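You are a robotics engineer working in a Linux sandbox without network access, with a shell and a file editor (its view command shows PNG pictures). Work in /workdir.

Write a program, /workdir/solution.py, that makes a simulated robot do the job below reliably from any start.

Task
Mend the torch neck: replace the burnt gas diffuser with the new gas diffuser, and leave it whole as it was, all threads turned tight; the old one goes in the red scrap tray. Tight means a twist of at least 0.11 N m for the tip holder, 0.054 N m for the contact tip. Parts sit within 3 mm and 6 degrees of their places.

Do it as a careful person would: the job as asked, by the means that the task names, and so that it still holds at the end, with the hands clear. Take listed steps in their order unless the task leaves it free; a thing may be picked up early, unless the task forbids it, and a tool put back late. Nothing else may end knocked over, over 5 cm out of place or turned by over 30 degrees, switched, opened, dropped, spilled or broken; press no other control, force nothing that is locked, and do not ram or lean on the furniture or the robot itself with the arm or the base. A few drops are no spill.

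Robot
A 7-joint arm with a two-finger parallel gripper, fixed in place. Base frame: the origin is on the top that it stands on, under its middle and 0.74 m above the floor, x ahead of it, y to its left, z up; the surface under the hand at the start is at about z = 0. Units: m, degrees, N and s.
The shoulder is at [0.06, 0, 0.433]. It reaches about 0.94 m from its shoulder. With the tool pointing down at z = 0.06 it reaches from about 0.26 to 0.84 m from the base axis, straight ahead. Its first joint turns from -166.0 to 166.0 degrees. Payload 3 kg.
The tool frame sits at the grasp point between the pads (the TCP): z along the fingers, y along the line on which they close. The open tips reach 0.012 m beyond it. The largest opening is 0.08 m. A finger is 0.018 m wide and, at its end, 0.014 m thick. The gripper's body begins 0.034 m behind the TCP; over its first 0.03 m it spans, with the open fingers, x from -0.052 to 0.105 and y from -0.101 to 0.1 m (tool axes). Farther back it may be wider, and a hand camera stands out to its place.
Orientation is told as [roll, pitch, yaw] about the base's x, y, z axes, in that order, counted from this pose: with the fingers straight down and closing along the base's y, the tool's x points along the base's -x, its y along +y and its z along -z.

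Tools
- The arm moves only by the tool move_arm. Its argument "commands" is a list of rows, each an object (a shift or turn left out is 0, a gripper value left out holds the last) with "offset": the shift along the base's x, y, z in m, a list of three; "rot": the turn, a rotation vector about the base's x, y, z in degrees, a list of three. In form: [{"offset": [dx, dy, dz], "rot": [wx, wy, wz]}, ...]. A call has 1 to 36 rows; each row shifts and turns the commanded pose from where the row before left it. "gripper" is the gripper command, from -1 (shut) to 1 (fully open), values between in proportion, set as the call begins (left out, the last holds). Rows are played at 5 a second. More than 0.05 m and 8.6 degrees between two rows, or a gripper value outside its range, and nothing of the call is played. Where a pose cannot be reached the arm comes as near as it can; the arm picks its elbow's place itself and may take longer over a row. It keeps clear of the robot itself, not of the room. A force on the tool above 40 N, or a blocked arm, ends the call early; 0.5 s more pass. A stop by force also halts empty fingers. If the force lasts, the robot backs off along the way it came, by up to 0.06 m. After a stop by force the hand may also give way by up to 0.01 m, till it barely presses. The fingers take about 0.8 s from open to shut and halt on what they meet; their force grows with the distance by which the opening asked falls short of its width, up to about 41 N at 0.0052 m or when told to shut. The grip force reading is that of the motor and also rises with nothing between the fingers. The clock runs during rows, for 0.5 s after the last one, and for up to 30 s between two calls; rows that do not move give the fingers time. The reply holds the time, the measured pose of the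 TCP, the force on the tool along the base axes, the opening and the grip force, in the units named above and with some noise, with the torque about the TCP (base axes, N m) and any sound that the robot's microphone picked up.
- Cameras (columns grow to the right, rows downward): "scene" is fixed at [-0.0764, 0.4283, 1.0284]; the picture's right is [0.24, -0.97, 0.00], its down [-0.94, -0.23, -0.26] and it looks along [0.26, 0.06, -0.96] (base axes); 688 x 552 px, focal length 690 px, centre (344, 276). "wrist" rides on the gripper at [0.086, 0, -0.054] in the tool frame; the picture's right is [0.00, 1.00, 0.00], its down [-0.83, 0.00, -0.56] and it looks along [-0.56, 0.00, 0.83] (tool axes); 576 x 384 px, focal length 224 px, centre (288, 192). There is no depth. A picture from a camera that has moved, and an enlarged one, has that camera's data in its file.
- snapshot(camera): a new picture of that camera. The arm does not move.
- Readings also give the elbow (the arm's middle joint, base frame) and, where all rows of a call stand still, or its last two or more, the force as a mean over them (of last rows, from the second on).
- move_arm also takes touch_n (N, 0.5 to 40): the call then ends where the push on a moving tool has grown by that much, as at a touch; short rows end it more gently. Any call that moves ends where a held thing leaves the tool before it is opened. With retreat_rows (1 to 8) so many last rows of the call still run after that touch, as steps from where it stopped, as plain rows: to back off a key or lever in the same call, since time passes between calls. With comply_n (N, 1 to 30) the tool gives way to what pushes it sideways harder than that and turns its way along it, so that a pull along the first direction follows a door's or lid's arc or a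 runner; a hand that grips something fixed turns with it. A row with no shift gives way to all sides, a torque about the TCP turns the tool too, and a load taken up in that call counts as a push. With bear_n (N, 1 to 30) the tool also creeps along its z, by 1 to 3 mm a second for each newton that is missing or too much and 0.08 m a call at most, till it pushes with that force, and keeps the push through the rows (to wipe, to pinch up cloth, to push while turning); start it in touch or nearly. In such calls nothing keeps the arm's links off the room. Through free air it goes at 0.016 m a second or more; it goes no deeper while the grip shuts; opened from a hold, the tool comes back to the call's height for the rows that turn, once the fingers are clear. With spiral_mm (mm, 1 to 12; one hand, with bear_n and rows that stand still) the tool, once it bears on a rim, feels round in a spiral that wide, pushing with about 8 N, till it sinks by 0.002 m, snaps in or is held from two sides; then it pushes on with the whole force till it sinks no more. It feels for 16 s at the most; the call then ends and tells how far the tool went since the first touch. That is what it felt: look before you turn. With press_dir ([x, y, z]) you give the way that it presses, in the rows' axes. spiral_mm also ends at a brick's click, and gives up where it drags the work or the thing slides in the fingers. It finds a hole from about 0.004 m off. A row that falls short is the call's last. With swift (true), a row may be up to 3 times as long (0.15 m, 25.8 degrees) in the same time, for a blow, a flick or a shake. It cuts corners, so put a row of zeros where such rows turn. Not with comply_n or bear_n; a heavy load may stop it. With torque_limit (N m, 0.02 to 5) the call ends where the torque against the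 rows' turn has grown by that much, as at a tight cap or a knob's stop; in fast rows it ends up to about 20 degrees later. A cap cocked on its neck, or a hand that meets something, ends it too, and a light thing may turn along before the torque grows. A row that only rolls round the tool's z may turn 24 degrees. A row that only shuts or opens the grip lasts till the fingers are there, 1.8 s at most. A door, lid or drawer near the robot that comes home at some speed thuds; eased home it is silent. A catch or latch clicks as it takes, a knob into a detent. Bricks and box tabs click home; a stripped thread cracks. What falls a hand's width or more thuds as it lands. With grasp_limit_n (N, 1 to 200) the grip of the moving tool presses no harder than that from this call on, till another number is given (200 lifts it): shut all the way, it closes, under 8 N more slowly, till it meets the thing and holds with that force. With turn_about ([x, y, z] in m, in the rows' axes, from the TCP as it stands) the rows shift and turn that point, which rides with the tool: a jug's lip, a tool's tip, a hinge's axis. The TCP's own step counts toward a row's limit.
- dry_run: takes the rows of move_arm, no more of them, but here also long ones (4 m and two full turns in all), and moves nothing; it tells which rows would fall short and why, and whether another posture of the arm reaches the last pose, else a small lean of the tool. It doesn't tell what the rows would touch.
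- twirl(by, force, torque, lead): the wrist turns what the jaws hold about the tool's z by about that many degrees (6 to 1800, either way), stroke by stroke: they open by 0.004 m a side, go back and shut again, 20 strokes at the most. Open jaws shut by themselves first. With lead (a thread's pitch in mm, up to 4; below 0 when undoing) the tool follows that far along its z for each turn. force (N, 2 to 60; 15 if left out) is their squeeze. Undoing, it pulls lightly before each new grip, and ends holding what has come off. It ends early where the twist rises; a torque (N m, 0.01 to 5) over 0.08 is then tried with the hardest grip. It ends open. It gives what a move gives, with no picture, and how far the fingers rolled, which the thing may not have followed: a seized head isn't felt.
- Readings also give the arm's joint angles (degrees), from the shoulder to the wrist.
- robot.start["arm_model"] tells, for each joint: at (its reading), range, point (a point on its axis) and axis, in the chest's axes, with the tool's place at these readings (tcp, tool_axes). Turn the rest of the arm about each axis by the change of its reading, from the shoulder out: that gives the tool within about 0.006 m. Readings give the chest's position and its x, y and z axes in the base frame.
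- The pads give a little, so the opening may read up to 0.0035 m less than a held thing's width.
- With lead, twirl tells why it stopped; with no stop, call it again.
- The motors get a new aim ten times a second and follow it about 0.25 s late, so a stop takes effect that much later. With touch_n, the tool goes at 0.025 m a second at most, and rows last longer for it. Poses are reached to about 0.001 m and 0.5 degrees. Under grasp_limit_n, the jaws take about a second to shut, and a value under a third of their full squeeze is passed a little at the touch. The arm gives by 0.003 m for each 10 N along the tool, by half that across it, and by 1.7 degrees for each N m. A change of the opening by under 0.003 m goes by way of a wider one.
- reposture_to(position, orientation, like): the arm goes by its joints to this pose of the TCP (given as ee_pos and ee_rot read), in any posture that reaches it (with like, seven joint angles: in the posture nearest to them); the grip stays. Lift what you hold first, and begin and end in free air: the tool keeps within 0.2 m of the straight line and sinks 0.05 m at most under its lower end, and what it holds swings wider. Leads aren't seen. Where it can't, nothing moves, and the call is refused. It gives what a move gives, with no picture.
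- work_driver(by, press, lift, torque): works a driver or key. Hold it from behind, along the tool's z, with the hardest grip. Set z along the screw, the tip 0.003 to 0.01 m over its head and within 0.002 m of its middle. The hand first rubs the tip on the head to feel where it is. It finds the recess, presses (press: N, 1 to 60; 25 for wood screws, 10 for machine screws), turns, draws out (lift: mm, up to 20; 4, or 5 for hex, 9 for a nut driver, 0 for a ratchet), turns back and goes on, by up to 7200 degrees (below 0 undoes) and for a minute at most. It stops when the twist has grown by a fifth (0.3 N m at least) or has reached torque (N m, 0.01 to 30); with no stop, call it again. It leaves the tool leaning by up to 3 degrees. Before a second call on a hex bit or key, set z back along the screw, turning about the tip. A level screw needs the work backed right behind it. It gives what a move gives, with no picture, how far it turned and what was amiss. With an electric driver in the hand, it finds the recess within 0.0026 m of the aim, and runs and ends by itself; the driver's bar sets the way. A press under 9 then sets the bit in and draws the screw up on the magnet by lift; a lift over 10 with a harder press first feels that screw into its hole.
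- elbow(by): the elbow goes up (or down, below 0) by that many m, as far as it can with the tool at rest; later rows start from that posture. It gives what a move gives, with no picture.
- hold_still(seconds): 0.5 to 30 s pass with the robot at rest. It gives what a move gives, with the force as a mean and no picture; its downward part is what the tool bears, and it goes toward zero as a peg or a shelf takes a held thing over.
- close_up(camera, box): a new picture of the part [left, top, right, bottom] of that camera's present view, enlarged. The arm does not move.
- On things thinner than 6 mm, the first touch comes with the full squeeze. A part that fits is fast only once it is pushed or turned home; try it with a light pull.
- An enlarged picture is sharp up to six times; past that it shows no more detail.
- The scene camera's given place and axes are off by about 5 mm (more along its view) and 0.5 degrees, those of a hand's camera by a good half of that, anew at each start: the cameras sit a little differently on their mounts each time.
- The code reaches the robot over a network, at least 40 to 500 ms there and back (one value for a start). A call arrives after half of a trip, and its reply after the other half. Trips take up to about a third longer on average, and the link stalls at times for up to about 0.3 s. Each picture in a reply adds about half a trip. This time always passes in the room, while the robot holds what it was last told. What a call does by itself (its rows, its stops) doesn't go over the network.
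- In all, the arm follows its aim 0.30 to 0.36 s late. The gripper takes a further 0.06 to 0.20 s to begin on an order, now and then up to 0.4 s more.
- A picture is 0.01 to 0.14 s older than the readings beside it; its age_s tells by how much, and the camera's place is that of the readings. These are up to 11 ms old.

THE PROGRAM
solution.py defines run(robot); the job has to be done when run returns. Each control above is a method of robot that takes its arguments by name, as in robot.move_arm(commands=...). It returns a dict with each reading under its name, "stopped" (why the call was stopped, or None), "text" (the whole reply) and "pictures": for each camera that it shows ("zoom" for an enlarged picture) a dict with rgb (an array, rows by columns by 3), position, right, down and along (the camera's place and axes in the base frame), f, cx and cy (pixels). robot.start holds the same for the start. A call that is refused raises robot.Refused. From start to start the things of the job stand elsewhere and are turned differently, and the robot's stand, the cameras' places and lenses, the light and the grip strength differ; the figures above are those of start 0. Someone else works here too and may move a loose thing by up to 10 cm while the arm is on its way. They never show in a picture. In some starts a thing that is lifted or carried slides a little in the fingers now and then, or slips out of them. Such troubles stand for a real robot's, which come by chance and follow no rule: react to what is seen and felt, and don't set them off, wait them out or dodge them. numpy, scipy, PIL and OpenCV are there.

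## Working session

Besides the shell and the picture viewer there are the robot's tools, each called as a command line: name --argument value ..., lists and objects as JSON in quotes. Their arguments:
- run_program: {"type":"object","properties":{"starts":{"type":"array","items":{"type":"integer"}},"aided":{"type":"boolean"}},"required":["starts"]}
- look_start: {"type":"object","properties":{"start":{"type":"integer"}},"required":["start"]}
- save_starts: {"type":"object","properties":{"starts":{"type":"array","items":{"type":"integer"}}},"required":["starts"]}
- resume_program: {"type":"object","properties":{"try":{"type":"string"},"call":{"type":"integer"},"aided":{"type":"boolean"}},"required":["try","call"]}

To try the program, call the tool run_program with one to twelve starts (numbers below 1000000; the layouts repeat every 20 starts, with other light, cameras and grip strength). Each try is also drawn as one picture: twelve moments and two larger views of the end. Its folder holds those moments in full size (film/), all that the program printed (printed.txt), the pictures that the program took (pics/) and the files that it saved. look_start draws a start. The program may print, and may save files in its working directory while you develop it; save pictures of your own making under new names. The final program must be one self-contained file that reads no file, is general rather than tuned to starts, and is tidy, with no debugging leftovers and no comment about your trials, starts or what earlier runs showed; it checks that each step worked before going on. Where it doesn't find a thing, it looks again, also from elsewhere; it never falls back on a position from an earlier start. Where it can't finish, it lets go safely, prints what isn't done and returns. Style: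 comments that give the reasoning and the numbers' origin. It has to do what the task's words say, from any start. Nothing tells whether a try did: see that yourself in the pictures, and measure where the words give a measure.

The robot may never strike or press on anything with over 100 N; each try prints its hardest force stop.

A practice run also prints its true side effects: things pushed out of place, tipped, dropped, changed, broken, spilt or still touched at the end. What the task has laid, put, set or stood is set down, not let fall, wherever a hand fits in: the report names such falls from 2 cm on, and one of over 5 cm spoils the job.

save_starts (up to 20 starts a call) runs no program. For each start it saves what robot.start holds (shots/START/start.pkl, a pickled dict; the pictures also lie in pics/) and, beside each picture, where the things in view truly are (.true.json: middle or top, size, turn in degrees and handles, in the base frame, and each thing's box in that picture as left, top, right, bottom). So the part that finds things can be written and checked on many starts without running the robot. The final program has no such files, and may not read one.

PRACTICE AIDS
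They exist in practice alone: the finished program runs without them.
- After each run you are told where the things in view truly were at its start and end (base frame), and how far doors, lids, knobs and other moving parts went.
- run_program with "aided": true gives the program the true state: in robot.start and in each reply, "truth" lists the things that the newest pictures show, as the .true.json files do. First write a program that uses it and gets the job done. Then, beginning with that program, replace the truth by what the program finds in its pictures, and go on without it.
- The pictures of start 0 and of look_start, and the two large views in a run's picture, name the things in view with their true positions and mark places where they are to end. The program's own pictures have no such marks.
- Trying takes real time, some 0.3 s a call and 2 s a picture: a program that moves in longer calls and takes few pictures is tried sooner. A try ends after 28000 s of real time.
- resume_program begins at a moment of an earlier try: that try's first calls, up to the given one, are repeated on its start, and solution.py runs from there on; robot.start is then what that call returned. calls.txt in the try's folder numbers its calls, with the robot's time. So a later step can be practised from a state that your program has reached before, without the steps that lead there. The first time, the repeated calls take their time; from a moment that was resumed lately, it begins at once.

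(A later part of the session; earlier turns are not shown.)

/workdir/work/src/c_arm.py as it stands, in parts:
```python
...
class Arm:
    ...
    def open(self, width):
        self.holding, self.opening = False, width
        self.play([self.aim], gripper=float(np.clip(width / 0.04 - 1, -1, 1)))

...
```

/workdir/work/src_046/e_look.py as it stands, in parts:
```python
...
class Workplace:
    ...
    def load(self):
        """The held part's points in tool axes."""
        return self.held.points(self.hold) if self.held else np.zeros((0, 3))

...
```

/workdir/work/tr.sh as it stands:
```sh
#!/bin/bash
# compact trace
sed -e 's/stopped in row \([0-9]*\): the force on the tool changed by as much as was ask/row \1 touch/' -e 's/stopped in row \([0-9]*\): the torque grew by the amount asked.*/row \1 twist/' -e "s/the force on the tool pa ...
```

run_program --starts '[136,137,138,139,140,141,142,143,144,145,146,147]' --aided true

```text
start 136: the program ran to its end; ended at 502 s after 282 calls; force stops 0; side effects: none; picture: runs/050_start136/film.png
truly, at the start (base frame, m): new gas diffuser middle [0.397, 0.058, 0.008], turned 103.0 degrees; contact tip middle [0.523, 0.255, 0.161], turned -135.0 degrees; gas nozzle middle [0.523, 0.255, 0.133], turned -135.0 degrees; red scrap tray top [0.663, 0.466, 0.004], turned -158.0 degrees
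truly, at the end (base frame, m): contact tip middle [0.523, 0.255, 0.161], turned 125.0 degrees; gas nozzle middle [0.523, 0.255, 0.133], turned -136.0 degrees; burnt gas diffuser middle [0.664, 0.465, 0.012], turned -135.0 degrees; red scrap tray top [0.663, 0.466, 0.004], turned -158.0 degrees
The torch is mended and the burnt diffuser is scrapped.

start 137: the program ran to its end; ended at 557 s after 316 calls; force stops 2, the hardest at 40 N; side effects: none; picture: runs/050_start137/film.png
truly, at the start (base frame, m): new gas diffuser middle [0.26, 0.272, 0.022], turned -49.0 degrees; contact tip middle [0.24, 0.4, 0.161], turned -90.0 degrees; gas nozzle middle [0.24, 0.4, 0.133], turned -90.0 degrees; red scrap tray top [0.286, 0.679, 0.004], turned -51.0 degrees
truly, at the end (base frame, m): contact tip middle [0.24, 0.4, 0.161], turned 31.0 degrees; gas nozzle middle [0.241, 0.4, 0.133], turned -85.0 degrees; burnt gas diffuser middle [0.29, 0.677, 0.012], turned -90.0 degrees; red scrap tray top [0.286, 0.679, 0.004], turned -51.0 degrees
Trying again: the new diffuser is not where it was.
The torch is mended and the burnt diffuser is scrapped.

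start 138: the program ran to its end; ended at 661 s after 376 calls; force stops 0; side effects: none; picture: runs/050_start138/film.png
truly, at the start (base frame, m): new gas diffuser middle [0.409, 0.232, 0.022], turned 0.0 degrees; contact tip middle [0.55, 0.21, 0.161], turned -180.0 degrees; gas nozzle middle [0.55, 0.21, 0.133], turned -180.0 degrees; red scrap tray top [0.815, 0.226, 0.004], turned 143.0 degrees; leaflet middle [0.548, -0.052, 0.133], turned -163.0 degrees
truly, at the end (base frame, m): contact tip middle [0.55, 0.21, 0.161], turned -149.0 degrees; gas nozzle middle [0.551, 0.209, 0.133], turned 178.0 degrees; burnt gas diffuser middle [0.814, 0.224, 0.012], turned -177.0 degrees; red scrap tray top [0.815, 0.226, 0.004], turned 143.0 degrees; leaflet middle [0.548, -0.052, 0.133], turned -163.0 degrees
Trying again: the jaws did not get the tip holder.
Trying again: the tip holder is not where it was.
Trying again: the tip holder has slid in the fingers.
Trying again: the tip holder has slid in the fingers.
The torch is mended and the burnt diffuser is scrapped.

start 139: the program ran to its end; ended at 572 s after 283 calls; force stops 0; side effects: none; picture: runs/050_start139/film.png
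truly, at the start (base frame, m): new gas diffuser middle [0.41, 0.17, 0.008], turned 40.0 degrees; contact tip middle [0.452, 0.325, 0.161], turned -135.0 degrees; gas nozzle middle [0.452, 0.325, 0.133], turned -135.0 degrees; red scrap tray top [0.608, 0.54, 0.004], turned -127.0 degrees; leaflet middle [0.59, 0.079, 0.133], turned -146.0 degrees
truly, at the end (base frame, m): contact tip middle [0.452, 0.325, 0.161], turned 103.0 degrees; gas nozzle middle [0.452, 0.326, 0.133], turned -136.0 degrees; burnt gas diffuser middle [0.612, 0.542, 0.012], turned -99.0 degrees; red scrap tray top [0.609, 0.54, 0.004], turned -127.0 degrees
The torch is mended and the burnt diffuser is scrapped.

start 140: the program ran to its end; ended at 519 s after 279 calls; force stops 0; side effects: none; picture: runs/050_start140/film.png
truly, at the start (base frame, m): new gas diffuser middle [0.211, 0.432, 0.022], turned -36.0 degrees; contact tip middle [0.19, 0.55, 0.161], turned -90.0 degrees; gas nozzle middle [0.19, 0.55, 0.133], turned -90.0 degrees; red scrap tray top [0.075, 0.715, 0.004], turned -106.0 degrees; scrap tray middle [0.075, 0.715, 0.015], turned -106.0 degrees
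truly, at the end (base frame, m): contact tip middle [0.19, 0.55, 0.161], turned 117.0 degrees; gas nozzle middle [0.19, 0.551, 0.133], turned -103.0 degrees; burnt gas diffuser middle [0.077, 0.716, 0.012], turned -130.0 degrees; red scrap tray top [0.075, 0.715, 0.004], turned -106.0 degrees
The torch is mended and the burnt diffuser is scrapped.

start 141: the program ran to its end; ended at 624 s after 295 calls; force stops 0; side effects: none; picture: runs/050_start141/film.png
truly, at the start (base frame, m): new gas diffuser middle [0.34, 0.217, 0.008], turned -54.0 degrees; contact tip middle [0.24, 0.5, 0.161], turned -90.0 degrees; gas nozzle middle [0.24, 0.5, 0.133], turned -90.0 degrees; red scrap tray top [0.162, 0.722, 0.004], turned -75.0 degrees
truly, at the end (base frame, m): contact tip middle [0.24, 0.5, 0.161], turned 88.0 degrees; gas nozzle middle [0.24, 0.501, 0.133], turned -90.0 degrees; burnt gas diffuser middle [0.165, 0.721, 0.012], turned -70.0 degrees; red scrap tray top [0.162, 0.722, 0.004], turned -75.0 degrees
The torch is mended and the burnt diffuser is scrapped.

start 142: the program ran to its end; ended at 618 s after 350 calls; force stops 1, the hardest at 40 N; side effects: none; picture: runs/050_start142/film.png
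truly, at the start (base frame, m): new gas diffuser middle [0.817, 0.187, 0.022], turned -7.0 degrees; contact tip middle [0.55, 0.19, 0.161], turned 0.0 degrees; gas nozzle middle [0.55, 0.19, 0.133], turned 0.0 degrees; red scrap tray top [0.38, 0.278, 0.004], turned 39.0 degrees; scrap tray middle [0.38, 0.278, 0.015], turned 39.0 degrees
truly, at the end (base frame, m): contact tip middle [0.55, 0.19, 0.161], turned 47.0 degrees; gas nozzle middle [0.55, 0.191, 0.133], turned -3.0 degrees; burnt gas diffuser middle [0.38, 0.279, 0.012], turned -41.0 degrees; red scrap tray top [0.38, 0.278, 0.004], turned 39.0 degrees
Trying again: it slipped out of the fingers.
The torch is mended and the burnt diffuser is scrapped.

start 143: the program ran to its end; ended at 704 s after 335 calls; force stops 1, the hardest at 40 N; side effects: none; picture: runs/050_start143/film.png
truly, at the start (base frame, m): new gas diffuser middle [0.26, 0.357, 0.008], turned -111.0 degrees; contact tip middle [0.19, 0.45, 0.161], turned -90.0 degrees; gas nozzle middle [0.19, 0.45, 0.133], turned -90.0 degrees; red scrap tray top [0.249, 0.681, 0.004], turned -55.0 degrees; leaflet middle [0.572, 0.421, 0.133], turned -94.0 degrees
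truly, at the end (base frame, m): contact tip middle [0.19, 0.45, 0.161], turned 2.0 degrees; gas nozzle middle [0.19, 0.451, 0.133], turned -90.0 degrees; burnt gas diffuser middle [0.247, 0.683, 0.012], turned -111.0 degrees; red scrap tray top [0.249, 0.681, 0.004], turned -55.0 degrees
Trying again: it slipped out of the fingers.
Trying again: it slipped out of the fingers.
The torch is mended and the burnt diffuser is scrapped.

start 144: the program ran to its end; ended at 539 s after 280 calls; force stops 0; side effects: none; picture: runs/050_start144/film.png
truly, at the start (base frame, m): new gas diffuser middle [0.184, 0.366, 0.008], turned -53.0 degrees; contact tip middle [0.24, 0.5, 0.161], turned -90.0 degrees; gas nozzle middle [0.24, 0.5, 0.133], turned -90.0 degrees; red scrap tray top [0.138, 0.629, 0.004], turned -97.0 degrees; leaflet middle [0.566, 0.553, 0.133], turned -72.0 degrees
truly, at the end (base frame, m): contact tip middle [0.24, 0.5, 0.161], turned 149.0 degrees; gas nozzle middle [0.24, 0.501, 0.133], turned -90.0 degrees; burnt gas diffuser middle [0.14, 0.631, 0.012], turned -113.0 degrees; red scrap tray top [0.138, 0.629, 0.004], turned -97.0 degrees
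The torch is mended and the burnt diffuser is scrapped.

start 145: the program ran to its end; ended at 576 s after 285 calls; force stops 0; side effects: none; picture: runs/050_start145/film.png
truly, at the start (base frame, m): new gas diffuser middle [0.347, 0.147, 0.008], turned -20.0 degrees; contact tip middle [0.24, 0.4, 0.161], turned -90.0 degrees; gas nozzle middle [0.24, 0.4, 0.133], turned -90.0 degrees; red scrap tray top [0.15, 0.565, 0.004], turned -119.0 degrees
truly, at the end (base frame, m): contact tip middle [0.24, 0.4, 0.161], turned 157.0 degrees; gas nozzle middle [0.239, 0.4, 0.133], turned -89.0 degrees; burnt gas diffuser middle [0.153, 0.565, 0.012], turned -93.0 degrees; red scrap tray top [0.15, 0.565, 0.004], turned -119.0 degrees; leaflet middle [0.448, 0.533, 0.133], turned -94.0 degrees
The torch is mended and the burnt diffuser is scrapped.

start 146: the program ran to its end; ended at 705 s after 345 calls; force stops 1, the hardest at 40 N; side effects: none; picture: runs/050_start146/film.png
truly, at the start (base frame, m): new gas diffuser middle [0.098, 0.32, 0.008], turned 176.0 degrees; contact tip middle [0.19, 0.4, 0.161], turned -90.0 degrees; gas nozzle middle [0.19, 0.4, 0.133], turned -90.0 degrees; red scrap tray top [0.226, 0.663, 0.004], turned -91.0 degrees; leaflet middle [0.409, 0.531, 0.133], turned -96.0 degrees
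truly, at the end (base frame, m): contact tip middle [0.19, 0.4, 0.161], turned 153.0 degrees; gas nozzle middle [0.19, 0.401, 0.133], turned -113.0 degrees; burnt gas diffuser middle [0.227, 0.663, 0.012], turned -86.0 degrees; red scrap tray top [0.226, 0.663, 0.004], turned -91.0 degrees; leaflet middle [0.409, 0.531, 0.133], turned -96.0 degrees
Trying again: the nozzle has slid in the fingers.
Trying again: it slipped out of the fingers.
Trying again: it slipped out of the fingers.
The torch is mended and the burnt diffuser is scrapped.

start 147: the program ran to its end; ended at 530 s after 278 calls; force stops 0; side effects: none; picture: runs/050_start147/film.png
truly, at the start (base frame, m): new gas diffuser middle [0.311, 0.308, 0.008], turned -133.0 degrees; contact tip middle [0.24, 0.5, 0.161], turned -90.0 degrees; gas nozzle middle [0.24, 0.5, 0.133], turned -90.0 degrees; red scrap tray top [0.198, 0.765, 0.004], turned -73.0 degrees
truly, at the end (base frame, m): contact tip middle [0.24, 0.5, 0.161], turned 156.0 degrees; gas nozzle middle [0.24, 0.5, 0.133], turned -90.0 degrees; burnt gas diffuser middle [0.198, 0.765, 0.012], turned -89.0 degrees; red scrap tray top [0.198, 0.765, 0.004], turned -73.0 degrees; leaflet middle [0.459, 0.561, 0.133], turned -96.0 degrees
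The torch is mended and the burnt diffuser is scrapped.
```

```bash
cd /workdir; work/tr.sh runs/050_start138 | sed -n '/take_from_bench:tip/,/tighten_tip/p' | cut -c1-190
```

```text
[114 t=190.7 pic25] take_from_bench:tip holder
     seen tip holder False [0.4647 0.1969 0.0086] [0.9875 0.1576 0.    ] err None S15 L44 ([0.476, 0.197, 0.009], 82)
   TROUBLE in take_from_bench the tip holder is not where it was []
[122 t=201.3 pic27] search:tip holder
     seen tip holder True [0.4658 0.1955 0.0086] [0.9656 0.1583 0.2063] err [2.4 0.6 2.3] S38 L55 tw56 b198 ([0.476, 0.197, 0.009], 82)
[126 t=204.6 pic29] take_from_bench:tip holder
     seen tip holder True [0.465  0.1959 0.0086] [0.9893 0.1456 0.    ] err [ 1.9  0.8 -0.4] S44 L76 tw59 b139 ([0.476, 0.197, 0.009], 82)
     grip [0.4801, 0.1993, 0.0198] [-0.3, 40.0, -171.6]
     inhand tip holder [-0.7 -0.4  3.6] tilt 56 w 0.0163 226.2
[137 t=226.2 pic31] park:tip holder
     hold 0.59 slide 4.0 swing -37
   TROUBLE in check_hold the tip holder has slid in the fingers []
   TROUBLE in park the tip holder has slid in the fingers []
   SLID tip holder [-2.7 -0.1  2.2] tilt 56 w 0.0163 234.8
[142 t=234.8 pic32] park:tip holder
     hold 0.65 slide -0.1 swing -1
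    ! 146 {'touch_n': 3} 243.5 [0.3933, 0.3977, 0.0201] [-0.1, 3.7, 48.4] F [0.6, -0.4, 0.9] Tz 0.02 w 0.0163 row 23 touch  []
     seen tip holder True [0.4054 0.4165 0.0086] [-0.6321 -0.7749  0.    ] err [ 0.2  0.5 -0.4] S36 L63 tw62 b194 ([0.397, 0.406, 0.009], 95)
[150 t=246.2 pic35] take_from_torch:spatter ring
     grip [0.5491, 0.2106, 0.1308] [0.0, 0.0, 48.1]
[160 t=264.5 pic35] park:spatter ring
     hold 0.74 slide 0.6 swing 0
    ! 164 {'touch_n': 3} 275.3 [0.4305, 0.11, 0.0144] [-0.1, 0.0, 48.1] F [-0.7, 0.7, 1.0] Tz 0.01 w 0.0176 row 25 touch  []
     seen spatter ring True [0.4298 0.1099 0.    ]  err [-0.2 -0.1 -0.5] S77 tw46 b226 L55 tw55 b225 
[168 t=277.8 pic38] take_from_torch:burnt diffuser
     grip [0.5502, 0.2116, 0.1146] [-0.1, 0.0, 48.1]
[178 t=296.4 pic38] scrap:burnt diffuser
    ! 184 {'touch_n': 3} 311.1 [0.8152, 0.2243, 0.021] [0.0, -18.3, 48.3] F [-0.8, 0.1, 1.0] Tz 0.0 w 0.018 row 24 touch  []
     seen burnt diffuser True [0.8148 0.2254 0.004 ]  err [0.8 1.4 0. ] S80 tw57 b57 L64 tw49 b78 
[188 t=314.5 pic41] take_from_bench:new diffuser
     seen new diffuser True [0.4096 0.2326 0.014 ]  err [0.6 0.6 0. ] S73 tw55 b242 L51 tw54 b189?? 
     grip [0.4081, 0.2332, 0.0276] [-0.1, 0.0, 50.1]
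[199 t=333.4 pic43] thread_on:new diffuser
     hold 0.63 slide 0.8 swing 0
    ! 204 {'touch_n': 6} 348.2 [0.5497, 0.2103, 0.1137] [-0.1, 0.0, 50.1] F [-0.3, -0.3, -0.1] Tz 0.02 w 0.0182 row 8 touche  []
[206 t=351.8 pic44] search:new diffuser
     seen new diffuser True [0.5499 0.2108 0.0998]  err [-0.1  0.8 -0.2] 0.63 
     seen new diffuser True [0.5499 0.2108 0.0998]  err [-0.1  0.8 -0.2]  
[210 t=353.9 pic46] take_from_bench:spatter ring
     seen spatter ring True [0.4297 0.11   0.    ]  err [-0.3  0.  -0.5] S75 tw45 b257 L56 tw55 b188 
     grip [0.4301, 0.1098, 0.0147] [-0.1, 0.0, 50.1]
[221 t=369.4 pic48] thread_on:spatter ring
     hold 0.71 slide 0.5 swing 0
    ! 225 {'touch_n': 6} 382.1 [0.5501, 0.2097, 0.1306] [-0.1, 0.0, 50.1] F [0.6, -0.4, 0.5] Tz 0.0 w 0.0178 row 36 touch  []
[227 t=384.8 pic49] search:spatter ring
     seen spatter ring True [0.5499 0.2108 0.1154]  err [-0.1  0.8 -1.1] 0.53 
     seen spatter ring True [0.5499 0.2108 0.1154]  err [-0.1  0.8 -1.1]  
[231 t=386.9 pic51] take_from_bench:tip holder
     seen tip holder True [0.4046 0.4162 0.0086] [-0.6321 -0.7749  0.    ] err [-0.6  0.1 -0.4] S37 L74 tw61 b107 ([0.397, 0.406, 0.009], 95)
     grip [0.3768, 0.3811, 0.0171] [0.2, 40.0, -129.2]
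[242 t=407.6 pic53] park:tip holder
     elbow [-16.3, 61.8, 46.9, 135.8, -163.6, 38.9, -66.5]
     hold 0.67 slide 4.4 swing 25
   TROUBLE in check_hold the tip holder has slid in the fingers []
   TROUBLE in park the tip holder has slid in the fingers []
   SLID tip holder [11.8  0.1 -8.9] tilt 10 w 0.0103 415.7
[248 t=415.7 pic54] park:tip holder
     elbow [43.5, 41.8, 0.3, 103.9, -5.2, 79.1, -183.9]
     hold 0.62 slide -1.7 swing -13
    ! 253 {'touch_n': 3} 427.6 [0.4176, 0.3099, 0.0477] [0.1, -24.8, 171.0] F [-0.5, -0.6, 0.8] Tz -0.02 w 0.0103 row 26 touch  []
     seen tip holder False [ 0.4099  0.311  -0.0014]  err None S34 L28 ([0.404, 0.312, 0.009], 95)
[257 t=430.3 pic57] search:tip holder
     seen tip holder True [0.415  0.3121 0.0086] [-0.9943  0.1071  0.    ] err [-1.9  1.5 -0.4] S32 L70 tw59 b126 ([0.404, 0.312, 0.009], 95)
[261 t=434.4 pic59] take_from_bench:tip holder
     seen tip holder True [0.4157 0.3111 0.0086] [-0.993   0.1185  0.    ] err [-1.2  0.6 -0.4] S28 L77 tw68 b126 ([0.404, 0.312, 0.009], 95)
     grip [0.3755, 0.3166, 0.0175] [-0.2, 40.1, 173.1]
[272 t=451.8 pic61] park:tip holder
     hold 0.63 slide 1.1 swing -2
    ! 276 {'touch_n': 3} 461.8 [0.4181, 0.3094, 0.0442] [-0.1, -39.6, 173.0] F [-0.4, 0.1, 1.5] Tz -0.03 w 0.0104 row 23 touch  []
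     seen tip holder True [0.4168 0.3105 0.    ]  err [-2.2  0.5  0. ] S69 tw18 b108 L30 
[280 t=464.5 pic64] take_from_bench:tip holder
     elbow [20.2, 39.7, 12.3, 116.0, 18.9, 58.4, -155.8]
     seen tip holder True [0.4182 0.3107 0.    ]  err [-0.8  0.7  0. ] S65 tw28 b95 L31 
     grip [0.417, 0.3124, 0.0242] [0.0, -0.1, 170.1]
[292 t=483.2 pic66] screw_on:tip holder
[292 t=483.2 pic66] thread_on:tip holder
     hold 0.69 slide 0.6 swing -0
    ! 296 {'touch_n': 6} 494.6 [0.5477, 0.2122, 0.1571] [0.1, 0.2, 158.2] F [-0.3, -0.9, -0.4] Tz -0.02 w 0.0168 row 26 touch  []
    ! 297 {'bear_n': 8, 'spiral_mm': 4} 501.3 [0.5475, 0.2112, 0.1543] [0.0, 0.4, 157.4] F [-0.6, -1.0, 1.8] Tz 0.02 w 0.0173 stopped in row 5: it sank and bears again, or is held from two s
    ! 298 {'touch_n': 6} 502.6 [0.5475, 0.2112, 0.1543] [0.0, 0.4, 157.4] F [-0.5, 0.0, 0.1] Tz -0.05 w 0.0173 row 3 touche  []
    ! 324 {'torque_limit': 0.06} 564.4 [0.55, 0.2096, 0.1507] [0.0, 0.2, -82.1] F [-0.4, -0.3, -0.1] Tz -0.05 w 0.0167 row 31 twist
    ! 329 {'torque_limit': 0.13} 577.0 [0.5501, 0.2102, 0.1514] [-0.1, -0.1, 77.2] F [-0.1, -0.4, 1.1] Tz -0.1 w 0.0162 row 13 twist
    ! 334 {'torque_limit': 0.18} 585.2 [0.5504, 0.2114, 0.1516] [-0.3, -0.1, 71.0] F [0.8, 0.1, 0.1] Tz -0.16 w 0.0162 row 5 twist
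[337 t=590.5 pic67] search:tip holder
     seen tip holder True [0.5499 0.2108 0.1258]  err [-0.1  0.8  0.8] 0.68 
     seen tip holder True [0.5499 0.2108 0.1258]  err [-0.1  0.8  0.8]  
[341 t=592.5 pic69] tighten_tip
```

run_program --starts '[148,149,150,151,152,153,154,155,156,157,158,159]' --aided true

```text
start 148: the program ran to its end; ended at 559 s after 278 calls; force stops 0; side effects: none; picture: runs/051_start148/film.png
truly, at the start (base frame, m): new gas diffuser middle [0.0, 0.455, 0.008], turned 132.0 degrees; contact tip middle [0.09, 0.55, 0.161], turned -90.0 degrees; gas nozzle middle [0.09, 0.55, 0.133], turned -90.0 degrees; red scrap tray top [-0.007, 0.809, 0.004], turned -73.0 degrees
truly, at the end (base frame, m): contact tip middle [0.09, 0.55, 0.161], turned 149.0 degrees; gas nozzle middle [0.09, 0.551, 0.133], turned -91.0 degrees; burnt gas diffuser middle [-0.009, 0.813, 0.012], turned -8.0 degrees; red scrap tray top [-0.007, 0.809, 0.004], turned -73.0 degrees; leaflet middle [0.361, 0.5, 0.133], turned -108.0 degrees
The torch is mended and the burnt diffuser is scrapped.

start 149: the program ran to its end; ended at 534 s after 305 calls; force stops 2, the hardest at 40 N; side effects: none; picture: runs/051_start149/film.png
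truly, at the start (base frame, m): new gas diffuser middle [0.103, -0.236, 0.008], turned -95.0 degrees; contact tip middle [0.5, -0.24, 0.161], turned 180.0 degrees; gas nozzle middle [0.5, -0.24, 0.133], turned 180.0 degrees; red scrap tray top [0.755, -0.219, 0.004], turned -170.0 degrees
truly, at the end (base frame, m): contact tip middle [0.5, -0.24, 0.161], turned 131.0 degrees; gas nozzle middle [0.5, -0.24, 0.133], turned 180.0 degrees; burnt gas diffuser middle [0.757, -0.22, 0.012], turned 179.0 degrees; red scrap tray top [0.755, -0.219, 0.004], turned -170.0 degrees
Trying again: the force on the hand was too high.
The torch is mended and the burnt diffuser is scrapped.

start 150: the program ran to its end; ended at 690 s after 330 calls; force stops 0; side effects: none; picture: runs/051_start150/film.png
truly, at the start (base frame, m): new gas diffuser middle [0.804, 0.232, 0.022], turned -51.0 degrees; gas nozzle middle [0.5, 0.24, 0.133], turned 0.0 degrees; red scrap tray top [0.24, 0.282, 0.004], turned -13.0 degrees
truly, at the end (base frame, m): contact tip middle [0.5, 0.24, 0.161], turned -147.0 degrees; gas nozzle middle [0.5, 0.241, 0.133], turned -4.0 degrees; burnt gas diffuser middle [0.24, 0.281, 0.012], turned -3.0 degrees; red scrap tray top [0.24, 0.282, 0.004], turned -13.0 degrees; leaflet middle [0.567, 0.482, 0.133], turned -7.0 degrees
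Trying again: the new diffuser is not where it was.
The torch is mended and the burnt diffuser is scrapped.

start 151: the program ran to its end; ended at 569 s after 283 calls; force stops 0; side effects: none; picture: runs/051_start151/film.png
truly, at the start (base frame, m): new gas diffuser middle [0.204, 0.309, 0.022], turned 162.0 degrees; gas nozzle middle [0.19, 0.45, 0.133], turned -90.0 degrees; red scrap tray top [0.17, 0.692, 0.004], turned -81.0 degrees
truly, at the end (base frame, m): contact tip middle [0.19, 0.45, 0.161], turned 137.0 degrees; gas nozzle middle [0.19, 0.45, 0.133], turned -90.0 degrees; burnt gas diffuser middle [0.171, 0.691, 0.012], turned -73.0 degrees; red scrap tray top [0.17, 0.692, 0.004], turned -81.0 degrees
The torch is mended and the burnt diffuser is scrapped.

start 152: the program ran to its end; ended at 913 s after 415 calls; force stops 1, the hardest at 40 N; side effects: none; picture: runs/051_start152/film.png
truly, at the start (base frame, m): new gas diffuser middle [0.316, 0.31, 0.008], turned 99.0 degrees; contact tip middle [0.24, 0.45, 0.161], turned -90.0 degrees; gas nozzle middle [0.24, 0.45, 0.133], turned -90.0 degrees; red scrap tray top [0.174, 0.666, 0.004], turned -96.0 degrees
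truly, at the end (base frame, m): contact tip middle [0.24, 0.45, 0.161], turned 25.0 degrees; gas nozzle middle [0.24, 0.45, 0.133], turned -94.0 degrees; burnt gas diffuser middle [0.175, 0.667, 0.012], turned -68.0 degrees; red scrap tray top [0.174, 0.666, 0.004], turned -96.0 degrees; leaflet middle [0.508, 0.494, 0.133], turned -110.0 degrees
Trying again: the new diffuser is not where it was.
Trying again: the tip holder does not go on.
The torch is mended and the burnt diffuser is scrapped.

start 153: the program ran to its end; ended at 830 s after 438 calls; force stops 2, the hardest at 40 N; side effects: none; picture: runs/051_start153/film.png
truly, at the start (base frame, m): new gas diffuser middle [0.321, 0.309, 0.008], turned 162.0 degrees; contact tip middle [0.55, 0.21, 0.161], turned 180.0 degrees; gas nozzle middle [0.55, 0.21, 0.133], turned 180.0 degrees; red scrap tray top [0.809, 0.308, 0.004], turned -159.0 degrees; leaflet middle [0.665, -0.069, 0.133], turned -164.0 degrees
truly, at the end (base frame, m): contact tip middle [0.55, 0.21, 0.161], turned -142.0 degrees; gas nozzle middle [0.551, 0.21, 0.133], turned -177.0 degrees; burnt gas diffuser middle [0.807, 0.308, 0.012], turned 118.0 degrees; red scrap tray top [0.81, 0.308, 0.004], turned -159.0 degrees
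Trying again: it slipped out of the fingers.
Trying again: stopped in row 20: the arm was blocked (forearm on something outside); the commanded pose is now the measured one.
Trying again: the tip holder has slid in the fingers.
The torch is mended and the burnt diffuser is scrapped.

start 154: the program ran to its end; ended at 546 s after 289 calls; force stops 0; side effects: none; picture: runs/051_start154/film.png
truly, at the start (base frame, m): new gas diffuser middle [0.287, 0.358, 0.008], turned -121.0 degrees; gas nozzle middle [0.19, 0.55, 0.133], turned -90.0 degrees; red scrap tray top [0.196, 0.803, 0.004], turned -69.0 degrees
truly, at the end (base frame, m): contact tip middle [0.19, 0.55, 0.161], turned 155.0 degrees; gas nozzle middle [0.19, 0.551, 0.133], turned -92.0 degrees; burnt gas diffuser middle [0.197, 0.807, 0.012], turned -70.0 degrees; red scrap tray top [0.196, 0.803, 0.004], turned -69.0 degrees; leaflet middle [0.44, 0.578, 0.133], turned -85.0 degrees
The torch is mended and the burnt diffuser is scrapped.

start 155: the program ran to its end; ended at 506 s after 283 calls; force stops 0; side effects: none; picture: runs/051_start155/film.png
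truly, at the start (base frame, m): new gas diffuser middle [0.27, 0.17, 0.008], turned -29.0 degrees; contact tip middle [0.19, 0.55, 0.161], turned -90.0 degrees; gas nozzle middle [0.19, 0.55, 0.133], turned -90.0 degrees; red scrap tray top [0.152, 0.786, 0.004], turned -113.0 degrees
truly, at the end (base frame, m): contact tip middle [0.19, 0.55, 0.161], turned 141.0 degrees; gas nozzle middle [0.19, 0.55, 0.133], turned -90.0 degrees; burnt gas diffuser middle [0.151, 0.787, 0.012], turned -69.0 degrees; red scrap tray top [0.152, 0.787, 0.004], turned -113.0 degrees
The torch is mended and the burnt diffuser is scrapped.

start 156: the program ran to its end; ended at 510 s after 288 calls; force stops 0; side effects: none; picture: runs/051_start156/film.png
truly, at the start (base frame, m): new gas diffuser middle [0.397, 0.058, 0.008], turned 103.0 degrees; contact tip middle [0.523, 0.255, 0.161], turned -135.0 degrees; gas nozzle middle [0.523, 0.255, 0.133], turned -135.0 degrees; red scrap tray top [0.663, 0.466, 0.004], turned -158.0 degrees
truly, at the end (base frame, m): contact tip middle [0.523, 0.255, 0.161], turned 32.0 degrees; gas nozzle middle [0.523, 0.255, 0.133], turned -135.0 degrees; burnt gas diffuser middle [0.661, 0.465, 0.012], turned -116.0 degrees; red scrap tray top [0.663, 0.466, 0.004], turned -158.0 degrees
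The torch is mended and the burnt diffuser is scrapped.

start 157: the program ran to its end; ended at 546 s after 283 calls; force stops 0; side effects: none; picture: runs/051_start157/film.png
truly, at the start (base frame, m): new gas diffuser middle [0.26, 0.272, 0.022], turned -49.0 degrees; contact tip middle [0.24, 0.4, 0.161], turned -90.0 degrees; gas nozzle middle [0.24, 0.4, 0.133], turned -90.0 degrees; red scrap tray top [0.286, 0.679, 0.004], turned -51.0 degrees
truly, at the end (base frame, m): contact tip middle [0.24, 0.4, 0.161], turned 147.0 degrees; gas nozzle middle [0.24, 0.4, 0.133], turned -89.0 degrees; burnt gas diffuser middle [0.288, 0.68, 0.012], turned -90.0 degrees; red scrap tray top [0.286, 0.679, 0.004], turned -51.0 degrees
The torch is mended and the burnt diffuser is scrapped.

start 158: the program ran to its end; ended at 549 s after 310 calls; force stops 0; side effects: none; picture: runs/051_start158/film.png
truly, at the start (base frame, m): new gas diffuser middle [0.41, 0.231, 0.022], turned 0.0 degrees; gas nozzle middle [0.55, 0.21, 0.133], turned 180.0 degrees; red scrap tray top [0.815, 0.226, 0.004], turned 143.0 degrees; leaflet middle [0.548, -0.053, 0.133], turned -163.0 degrees
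truly, at the end (base frame, m): contact tip middle [0.55, 0.21, 0.161], turned 161.0 degrees; gas nozzle middle [0.55, 0.21, 0.133], turned 176.0 degrees; burnt gas diffuser middle [0.811, 0.227, 0.012], turned 134.0 degrees; red scrap tray top [0.815, 0.226, 0.004], turned 143.0 degrees; leaflet middle [0.548, -0.053, 0.133], turned -163.0 degrees
The torch is mended and the burnt diffuser is scrapped.

start 159: the program ran to its end; ended at 739 s after 374 calls; force stops 0; side effects: none; picture: runs/051_start159/film.png
truly, at the start (base frame, m): new gas diffuser middle [0.41, 0.17, 0.008], turned 40.0 degrees; contact tip middle [0.452, 0.325, 0.161], turned -135.0 degrees; gas nozzle middle [0.452, 0.325, 0.133], turned -135.0 degrees; red scrap tray top [0.608, 0.54, 0.004], turned -127.0 degrees; leaflet middle [0.59, 0.079, 0.133], turned -146.0 degrees
truly, at the end (base frame, m): contact tip middle [0.452, 0.325, 0.161], turned 78.0 degrees; gas nozzle middle [0.452, 0.326, 0.133], turned -139.0 degrees; burnt gas diffuser middle [0.609, 0.538, 0.012], turned -74.0 degrees; red scrap tray top [0.608, 0.54, 0.004], turned -127.0 degrees
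Trying again: it slipped out of the fingers.
Trying again: it slipped out of the fingers.
The torch is mended and the burnt diffuser is scrapped.
```

```bash
cd /workdir; work/tr.sh runs/051_start153 | grep -B16 -A22 "TROUBLE.*blocked" | cut -c1-210 | head -60; echo ----; work/tr.sh runs/051_start149 | grep -B5 -A4 "TROUBLE" | cut -c1-190;  echo ----; work/tr.sh runs/051_start152 | grep -B8 -A12 "TROUBLE in thread" | cut -c1-190; echo ----; work/tr.sh runs/050_start138 | sed -n '/take_from_torch:tip/,/take_from_bench:tip/p' | cut -c1-190
```

```text
     elbow [-4.2, 21.4, 26.3, 129.9, -18.1, 32.2, -173.8]
    ! 102 {} 182.3 [0.4624, 0.1476, 0.2113] [0.1, 0.1, -149.6] F [-0.6, -0.9, -0.1] Tz -0.01 w 0.0 stopped in row 10: the held thing left the tool; the commanded pose is thud []
   TROUBLE in park it slipped out of the fingers []
[106 t=189.8 pic21] search:tip holder
   MOVED tip holder [0.55, 0.21, 0.138] [0.479, 0.201, 0.009] 95 192.3
     seen tip holder False [0.4615 0.147  0.1842]  err None 0.32 0.24 ([0.479, 0.201, 0.009], 95)
     seen tip holder True [0.4822 0.19   0.0086] [-0.1502  0.9887  0.    ] err [ 1.3  1.8 -0.4] S33 L40 S35 L42 S31 L33 S37 L45 tw42 b68? S37 L41 S39 L41 S37 L46 tw40 b70? S32 L38 S32 L72 tw63 b149 ([0.479, 0.2
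[126 t=200.7 pic35] shove:tip holder
[133 t=226.8 pic35] search:tip holder
     seen tip holder True [0.4692 0.2554 0.0086] [-0.1399  0.9902  0.    ] err [ 0.4  0.3 -0.4] S32 L67 tw58 b213 ([0.467, 0.268, 0.009], 95)
[137 t=230.4 pic37] take_from_bench:tip holder
     seen tip holder True [0.4688 0.2573 0.0086] [-0.1467  0.9892  0.    ] err [-0.1  2.1 -0.4] S29 L73 tw59 b132 ([0.467, 0.268, 0.009], 95)
     grip [0.4641, 0.2981, 0.0164] [0.0, 50.1, 129.9]
     inhand tip holder [ 5.1 -1.1  4.8] tilt 95 w 0.0101 252.4
[148 t=252.4 pic39] park:tip holder
    ! 150 {} 258.1 [0.4179, 0.1007, 0.0965] [-0.2, -39.2, 129.9] F [0.2, -0.4, 0.2] Tz -0.02 w 0.0101 stopped in row 20: the arm was blocked (forearm on something outside);  []
   TROUBLE in park stopped in row 20: the arm was blocked (forearm on something outside); the commanded pose is now the measured one []
[152 t=260.1 pic39] park:tip holder
     elbow [-26.6, 23.9, 29.3, 143.7, 28.3, 43.8, -152.2]
     hold 0.62 slide 8.7 swing 5
   TROUBLE in check_hold the tip holder has slid in the fingers []
   TROUBLE in park the tip holder has slid in the fingers []
   SLID tip holder [ 2.5 -0.1 -3.4] tilt 6 w 0.0101 267.4
[158 t=267.4 pic40] park:tip holder
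     hold 0.68 slide 1.9 swing 6
    ! 162 {'touch_n': 3} 277.8 [0.4108, 0.1021, 0.0497] [0.1, -34.4, 90.0] F [0.1, 0.8, 0.6] Tz -0.01 w 0.0101 row 26 touch  []
     seen tip holder True [0.4117 0.1058 0.    ]  err [-0.3  1.8  0. ] S66 tw26 b92 L38 
[166 t=280.6 pic43] take_from_torch:spatter ring
     elbow [-12.5, 25.7, 20.8, 148.8, 83.7, 25.6, -166.1]
     grip [0.5501, 0.2107, 0.1308] [0.1, 0.0, 90.1]
[177 t=299.5 pic43] park:spatter ring
     hold 0.74 slide 0.6 swing -0
    ! 181 {'touch_n': 3} 310.4 [0.5917, 0.0922, 0.0144] [-0.3, 0.0, 69.8] F [0.7, -0.8, 0.9] Tz -0.03 w 0.0178 row 25 touch  []
     seen spatter ring True [0.5909 0.0913 0.    ]  err [-0.1  0.3 -0.5] S82 tw49 b248 L58 tw57 b227 
[185 t=313.0 pic46] take_from_torch:burnt diffuser
     grip [0.5509, 0.2104, 0.1138] [0.1, 0.0, 70.0]
[195 t=331.9 pic46] scrap:burnt diffuser
    ! 201 {'touch_n': 3} 347.2 [0.8053, 0.3085, 0.0207] [0.3, -24.2, 9.7] F [0.4, 0.6, 1.0] Tz 0.0 w 0.0178 row 24 touch  []
     seen burnt diffuser True [0.8062 0.3088 0.004 ]  err [-0.8  0.8  0. ] S74 tw50 b77 L49 tw48 b74 
----
     seen burnt diffuser True [ 0.7576 -0.2186  0.004 ]  err [0.6 1.4 0. ] S76 tw54 b88 L53 tw52 b58 
[146 t=250.8 pic30] take_from_bench:new diffuser
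     seen new diffuser True [ 0.1035 -0.2354  0.    ]  err [0.5 0.6 0. ] S84 tw55 b200 L55 tw60 b136? 
     grip [0.1042, -0.2353, 0.0214] [15.0, -0.2, -0.3]
    ! 157 {} 270.0 [0.1039, -0.2346, 0.0233] [14.9, -0.2, -0.3] F [1.0, -0.4, 0.3] Tz 0.03 w 0.0181 stopped in row 2: FORCE40
   TROUBLE in take_from_bench the force on the hand was too high []
[159 t=271.7 pic32] park:new diffuser
     hold 0.45 slide 1.4 swing 0
    ! 163 {'touch_n': 3} 282.3 [0.4015, -0.1404, 0.0238] [0.2, -0.6, -0.4] F [0.6, 0.2, 0.6] Tz -0.03 w 0.0181 row 23 touch  []
     seen new diffuser True [ 0.4003 -0.1397  0.    ]  err [0.3 0.3 0. ] S78 tw52 b251 L44 
----
     inhand tip holder [-0.7 -0.3  2.9] tilt 0 w 0.0148 633.8
     inhand tip holder [-1.  -0.5  2. ] tilt 0 w 0.0148 650.0
   SLID tip holder [-0.5 -0.3  4.6] tilt 0 w 0.0148 655.1
[303 t=656.9 pic43] screw_on:tip holder
[303 t=656.9 pic43] thread_on:tip holder
     hold 0.62 slide 3.4 swing 2
    ! 307 {'touch_n': 6} 666.5 [0.2402, 0.4502, 0.1618] [-0.1, 0.2, -131.6] F [0.6, 0.1, 0.3] Tz 0.01 w 0.0148 row 26 touch  []
    ! 308 {'bear_n': 8, 'spiral_mm': 4} 671.7 [0.2401, 0.4501, 0.1618] [-0.3, 0.7, -131.5] F [0.2, 0.6, 1.0] Tz -0.02 w 0.0148 stopped in row 5: it sank and bears again, or is held from two 
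   TROUBLE in thread_on the tip holder does not go on []
   TROUBLE in screw_on the tip holder does not go on []
[311 t=677.5 pic44] park:tip holder
     hold 0.73 slide 3.9 swing 3
    ! 315 {'touch_n': 3} 689.2 [0.019, 0.5889, 0.0316] [0.0, 0.2, -131.6] F [-0.2, 0.2, 0.1] Tz -0.01 w 0.0148 row 23 touch  []
     seen tip holder True [0.0173 0.5875 0.    ]  err [-1.7 -0.5  0. ] S72 tw35 b111 L33 
[319 t=692.9 pic47] take_from_bench:tip holder
     elbow [82.1, 40.6, 10.8, 114.9, -16.4, 25.8, -123.3]
     seen tip holder True [0.0173 0.5875 0.    ]  err [-1.7 -0.5  0. ] S73 tw34 b99 L35 
     grip [0.0175, 0.5881, 0.0262] [0.2, -0.1, -129.6]
[331 t=714.5 pic49] screw_on:tip holder
[331 t=714.5 pic49] thread_on:tip holder
     hold 0.63 slide 1.3 swing -0
----
[52 t=76.3 pic19] take_from_torch:tip holder
[58 t=91.4 pic19] unscrew:tip holder
   MOVED contact tip [0.548, 0.21, 0.17] [0.499, 0.2, 0.013] 82 170.8
    ! 96 {'gripper': -0.28} 170.8 [0.5495, 0.2112, 0.1601] [-0.1, 0.0, -149.8] F [-1.2, -0.3, 0.5] Tz 0.01 w 0.0289  thud []
     width 0.0001
   TROUBLE in unscrew the jaws did not get the tip holder []
   TROUBLE in take_from_torch the jaws did not get the tip holder []
[102 t=180.7 pic19] search:tip holder
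   MOVED tip holder [0.55, 0.21, 0.138] [0.476, 0.197, 0.009] 82 182.7
     seen tip holder False [0.5499 0.2108 0.1344]  err None 0.25 0.26 ([0.476, 0.197, 0.009], 82)
     seen tip holder True [0.4647 0.1969 0.0086] [0.9875 0.1576 0.    ] err [ 1.6  2.  -0.4] S33 L75 tw60 b143 ([0.476, 0.197, 0.009], 82)
[114 t=190.7 pic25] take_from_bench:tip holder
```

```bash
cd /workdir; work/tr.sh runs/051_start152 | sed -n '/take_from_bench:tip/,/park:tip/p' | cut -c1-190 | head -40; echo; awk '{print $1,$2,$3,$6}' runs/050_start138/joints.txt | sed -n '48,100p' | tr '\n' ' '; echo; grep -n "0.4179, 0.1007" -B3 -A3 runs/051_start153/joints.txt; python - <<'E'
import json
L=json.load(open('/workdir/runs/051_start153/log.json')); print(L[38]['places'])
E
cat work/fk.py
```

```text
[199 t=413.4 pic38] take_from_bench:tip holder
     seen tip holder True [0.0176 0.5897 0.    ]  err [-0.4  0.7  0. ] S74 tw31 b84 L33 
     grip [0.0174, 0.5901, 0.0261] [0.1, -0.2, 10.5]
[210 t=434.9 pic40] screw_on:tip holder
[210 t=434.9 pic40] thread_on:tip holder
     hold 0.72 slide 1.6 swing 3
   SLID tip holder [ 0.3 -0.2  2.3] tilt 0 w 0.0151 451.6
    ! 215 {'touch_n': 6} 451.6 [0.2399, 0.4498, 0.1583] [0.1, 0.0, -156.8] F [0.5, -0.2, 0.0] Tz 0.01 w 0.0151 row 27 touch  []
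     inhand tip holder [ 1.1 -0.1  2.3] tilt 0 w 0.0146 467.3
     inhand tip holder [ 0.8 -0.   2. ] tilt 0 w 0.0148 492.2
     inhand tip holder [ 1.  -0.   2.3] tilt 0 w 0.0147 504.1
    ! 240 {'gripper': -1.0, 'grasp_limit_n': 200} 513.0 [0.2395, 0.4496, 0.1536] [0.1, -0.1, -156.7] F [0.3, -0.2, 0.4] Tz 0.05 w 0.0151 stopped in row 1: FORCE40
     inhand tip holder [0.8 0.1 1.8] tilt 0 w 0.0151 521.2
    ! 242 {'torque_limit': 0.06} 521.2 [0.2401, 0.4507, 0.1531] [0.0, -0.1, 89.1] F [0.9, 0.2, -0.1] Tz 0.03 w 0.0151 row 16 twist
     inhand tip holder [0.3 0.3 2.7] tilt 0 w 0.0148 534.6
     inhand tip holder [0.3 0.2 2.5] tilt 0 w 0.0147 549.3
[255 t=554.7 pic41] search:tip holder
     seen tip holder True [0.2392 0.4501 0.1266]  err [-0.8  0.1  1.6] 0.80 
     seen tip holder True [0.2392 0.4501 0.1266]  err [-0.8  0.1  1.6]  
[259 t=557.3 pic43] take_from_torch:tip holder
[265 t=570.5 pic43] unscrew:tip holder
     inhand tip holder [-0.1 -0.1  2.1] tilt 0 w 0.0149 573.7
     inhand tip holder [-1.2 -0.   2.2] tilt 0 w 0.0148 587.2
     inhand tip holder [-0.8 -0.1  2.2] tilt 0 w 0.0149 603.0
     inhand tip holder [-1.  -0.2  2. ] tilt 0 w 0.0149 618.8
     inhand tip holder [-0.7 -0.3  2.9] tilt 0 w 0.0148 633.8
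     inhand tip holder [-1.  -0.5  2. ] tilt 0 w 0.0148 650.0
   SLID tip holder [-0.5 -0.3  4.6] tilt 0 w 0.0148 655.1
[303 t=656.9 pic43] screw_on:tip holder
[303 t=656.9 pic43] thread_on:tip holder
     hold 0.62 slide 3.4 swing 2
    ! 307 {'touch_n': 6} 666.5 [0.2402, 0.4502, 0.1618] [-0.1, 0.2, -131.6] F [0.6, 0.1, 0.3] Tz 0.01 w 0.0148 row 26 touch  []
    ! 308 {'bear_n': 8, 'spiral_mm': 4} 671.7 [0.2401, 0.4501, 0.1618] [-0.3, 0.7, -131.5] F [0.2, 0.6, 1.0] Tz -0.02 w 0.0148 stopped in row 5: it sank and bears again, or is held from two 
   TROUBLE in thread_on the tip holder does not go on []
   TROUBLE in screw_on the tip holder does not go on []
[311 t=677.5 pic44] park:tip holder
[319 t=692.9 pic47] take_from_bench:tip holder
     elbow [82.1, 40.6, 10.8, 114.9, -16.4, 25.8, -123.3]
     seen tip holder True [0.0173 0.5875 0.    ]  err [-1.7 -0.5  0. ] S73 tw34 b99 L35 
     grip [0.0175, 0.5881, 0.0262] [0.2, -0.1, -129.6]

[0.5489, 0.2105, 0.1564] -30.0] [0.5509, 0.2105, 0.1575] -150.1] [0.5509, 0.2105, 0.1576] -150.0] [0.5509, 0.2105, 0.1576] -150.0] [0.551, 0.2105, 0.1575] -150.0] [0.5486, 0.2107, 0.156] -30.4] [0.5483, 0.2111, 0.1561] -30.0] [0.5483, 0.211, 0.1565] -30.0] [0.5516, 0.2107, 0.1577] -150.2] [0.5516, 0.2107, 0.1577] -150.1] [0.5516, 0.2107, 0.1577] -150.1] [0.5516, 0.2107, 0.1576] -150.1] [0.5479, 0.2101, 0.158] -30.2] [0.5484, 0.211, 0.1582] -30.0] [0.5484, 0.2111, 0.1582] -29.9] [0.5501, 0.2101, 0.1618] -149.6] [0.5493, 0.2115, 0.1625] -149.7] [0.5496, 0.2115, 0.162] -149.8] [0.5495, 0.2112, 0.1601] -149.8] [0.5493, 0.2103, 0.1622] -30.2] [0.549, 0.2092, 0.1618] -29.9] [0.549, 0.2093, 0.1618] -29.9] [0.549, 0.2093, 0.1617] -29.9] [0.5489, 0.2099, 0.2207] -29.9] [0.5487, 0.21, 0.2245] -29.9] [0.5487, 0.2095, 0.2243] 60.0] [0.5688, 0.245, 0.3476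] 59.7] [0.5689, 0.245, 0.3475] 59.7] [0.4691, 0.196, 0.0611] 0.1] [0.4692, 0.196, 0.0611] 0.1] [0.4526, 0.1982, 0.1177] 0.1] [0.5035, 0.1966, 0.3485] -0.1] [0.5035, 0.1967, 0.3485] -0.1] [0.4506, 0.1943, 0.0555] -171.1] [0.4506, 0.1943, 0.0555] -171.1] [0.4568, 0.195, 0.0481] -171.6] [0.4801, 0.1993, 0.0198] -171.6] [0.4802, 0.1994, 0.0197] -172.0] [0.4802, 0.1994, 0.0197] -172.0] [0.4508, 0.1947, 0.0543] -171.9] [0.3962, 0.3999, 0.064] 48.4] [0.3965, 0.4006, 0.1095] 48.4] [0.3951, 0.3973, 0.0629] 48.4] [0.3933, 0.3977, 0.0201] 48.4] [0.3933, 0.3977, 0.02] 48.4] [0.3931, 0.3965, 0.0638] 48.4] [0.3938, 0.3965, 0.0637] 48.4] [0.5509, 0.2112, 0.1624] 48.1] [0.5494, 0.2107, 0.1297] 48.1] [0.5491, 0.2106, 0.1308] 48.1] [0.5495, 0.2103, 0.1308] 48.1] [0.5495, 0.2103, 0.1308] 48.1] [0.5497, 0.2107, 0.1318] 48.1] 
88-[0.4641, 0.2983, 0.0164] [0.0, 50.1, 130.0] [61.7, 52.9, -12.8, 114.0, -59.7, 45.8, -22.4]
89-[0.464, 0.2984, 0.0164] [0.0, 50.1, 129.9] [61.7, 52.9, -12.8, 114.0, -59.7, 45.8, -22.4]
90-[0.4409, 0.3258, 0.046] [0.0, 50.0, 130.0] [63.6, 48.4, -10.4, 115.5, -56.7, 50.0, -23.9]
91:[0.4179, 0.1007, 0.0965] [-0.2, -39.2, 129.9] [-52.4, 45.1, 46.6, 142.2, -9.0, 34.9, -127.8]
92-[0.4178, 0.1012, 0.1409] [-0.1, -39.2, 129.9] [-58.8, 39.3, 54.7, 144.9, -5.3, 39.4, -127.8]
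93-[0.4178, 0.1013, 0.1411] [-0.1, -39.2, 129.8] [-26.6, 23.9, 29.3, 143.7, 28.3, 43.8, -152.2]
94-[0.4187, 0.1097, 0.0865] [0.0, -39.8, 169.7] [-14.3, 37.2, 23.1, 130.5, -1.6, 52.9, -159.0]
{'teal': [0.54997468835809, 0.2108514273535187, 0.03131348859765601], 'red': [0.808892310858562, 0.307506254455618, 20.852216879457032], 'tan': [0.3175818748904922, 0.20737209919565314, -0.5409055267968755], 'white': [0.6425960569509211, 0.023649681896259774, 195.52234217031253]}
import pickle,numpy as np
from scipy.spatial.transform import Rotation as R
m=pickle.load(open('/workdir/shots/0/start.pkl','rb'))['arm_model']
def fk(q):
    Rm=np.eye(3); t=np.zeros(3); P=[];A=[]
    for a,p,q0,qq in zip(m['axis'],m['point'],m['at'],q):
        a=np.array(a);p=np.array(p); P.append(Rm@p+t+[0,0,.433]); A.append(Rm@a)
        r=R.from_rotvec(a/np.linalg.norm(a)*np.radians(qq-q0)).as_matrix()
        t=Rm@(p-r@p)+t; Rm=Rm@r
    return np.array(P),np.array(A),Rm@np.array(m['tcp'])+t+[0,0,.433],Rm@np.array(m['tool_axes']).T
```

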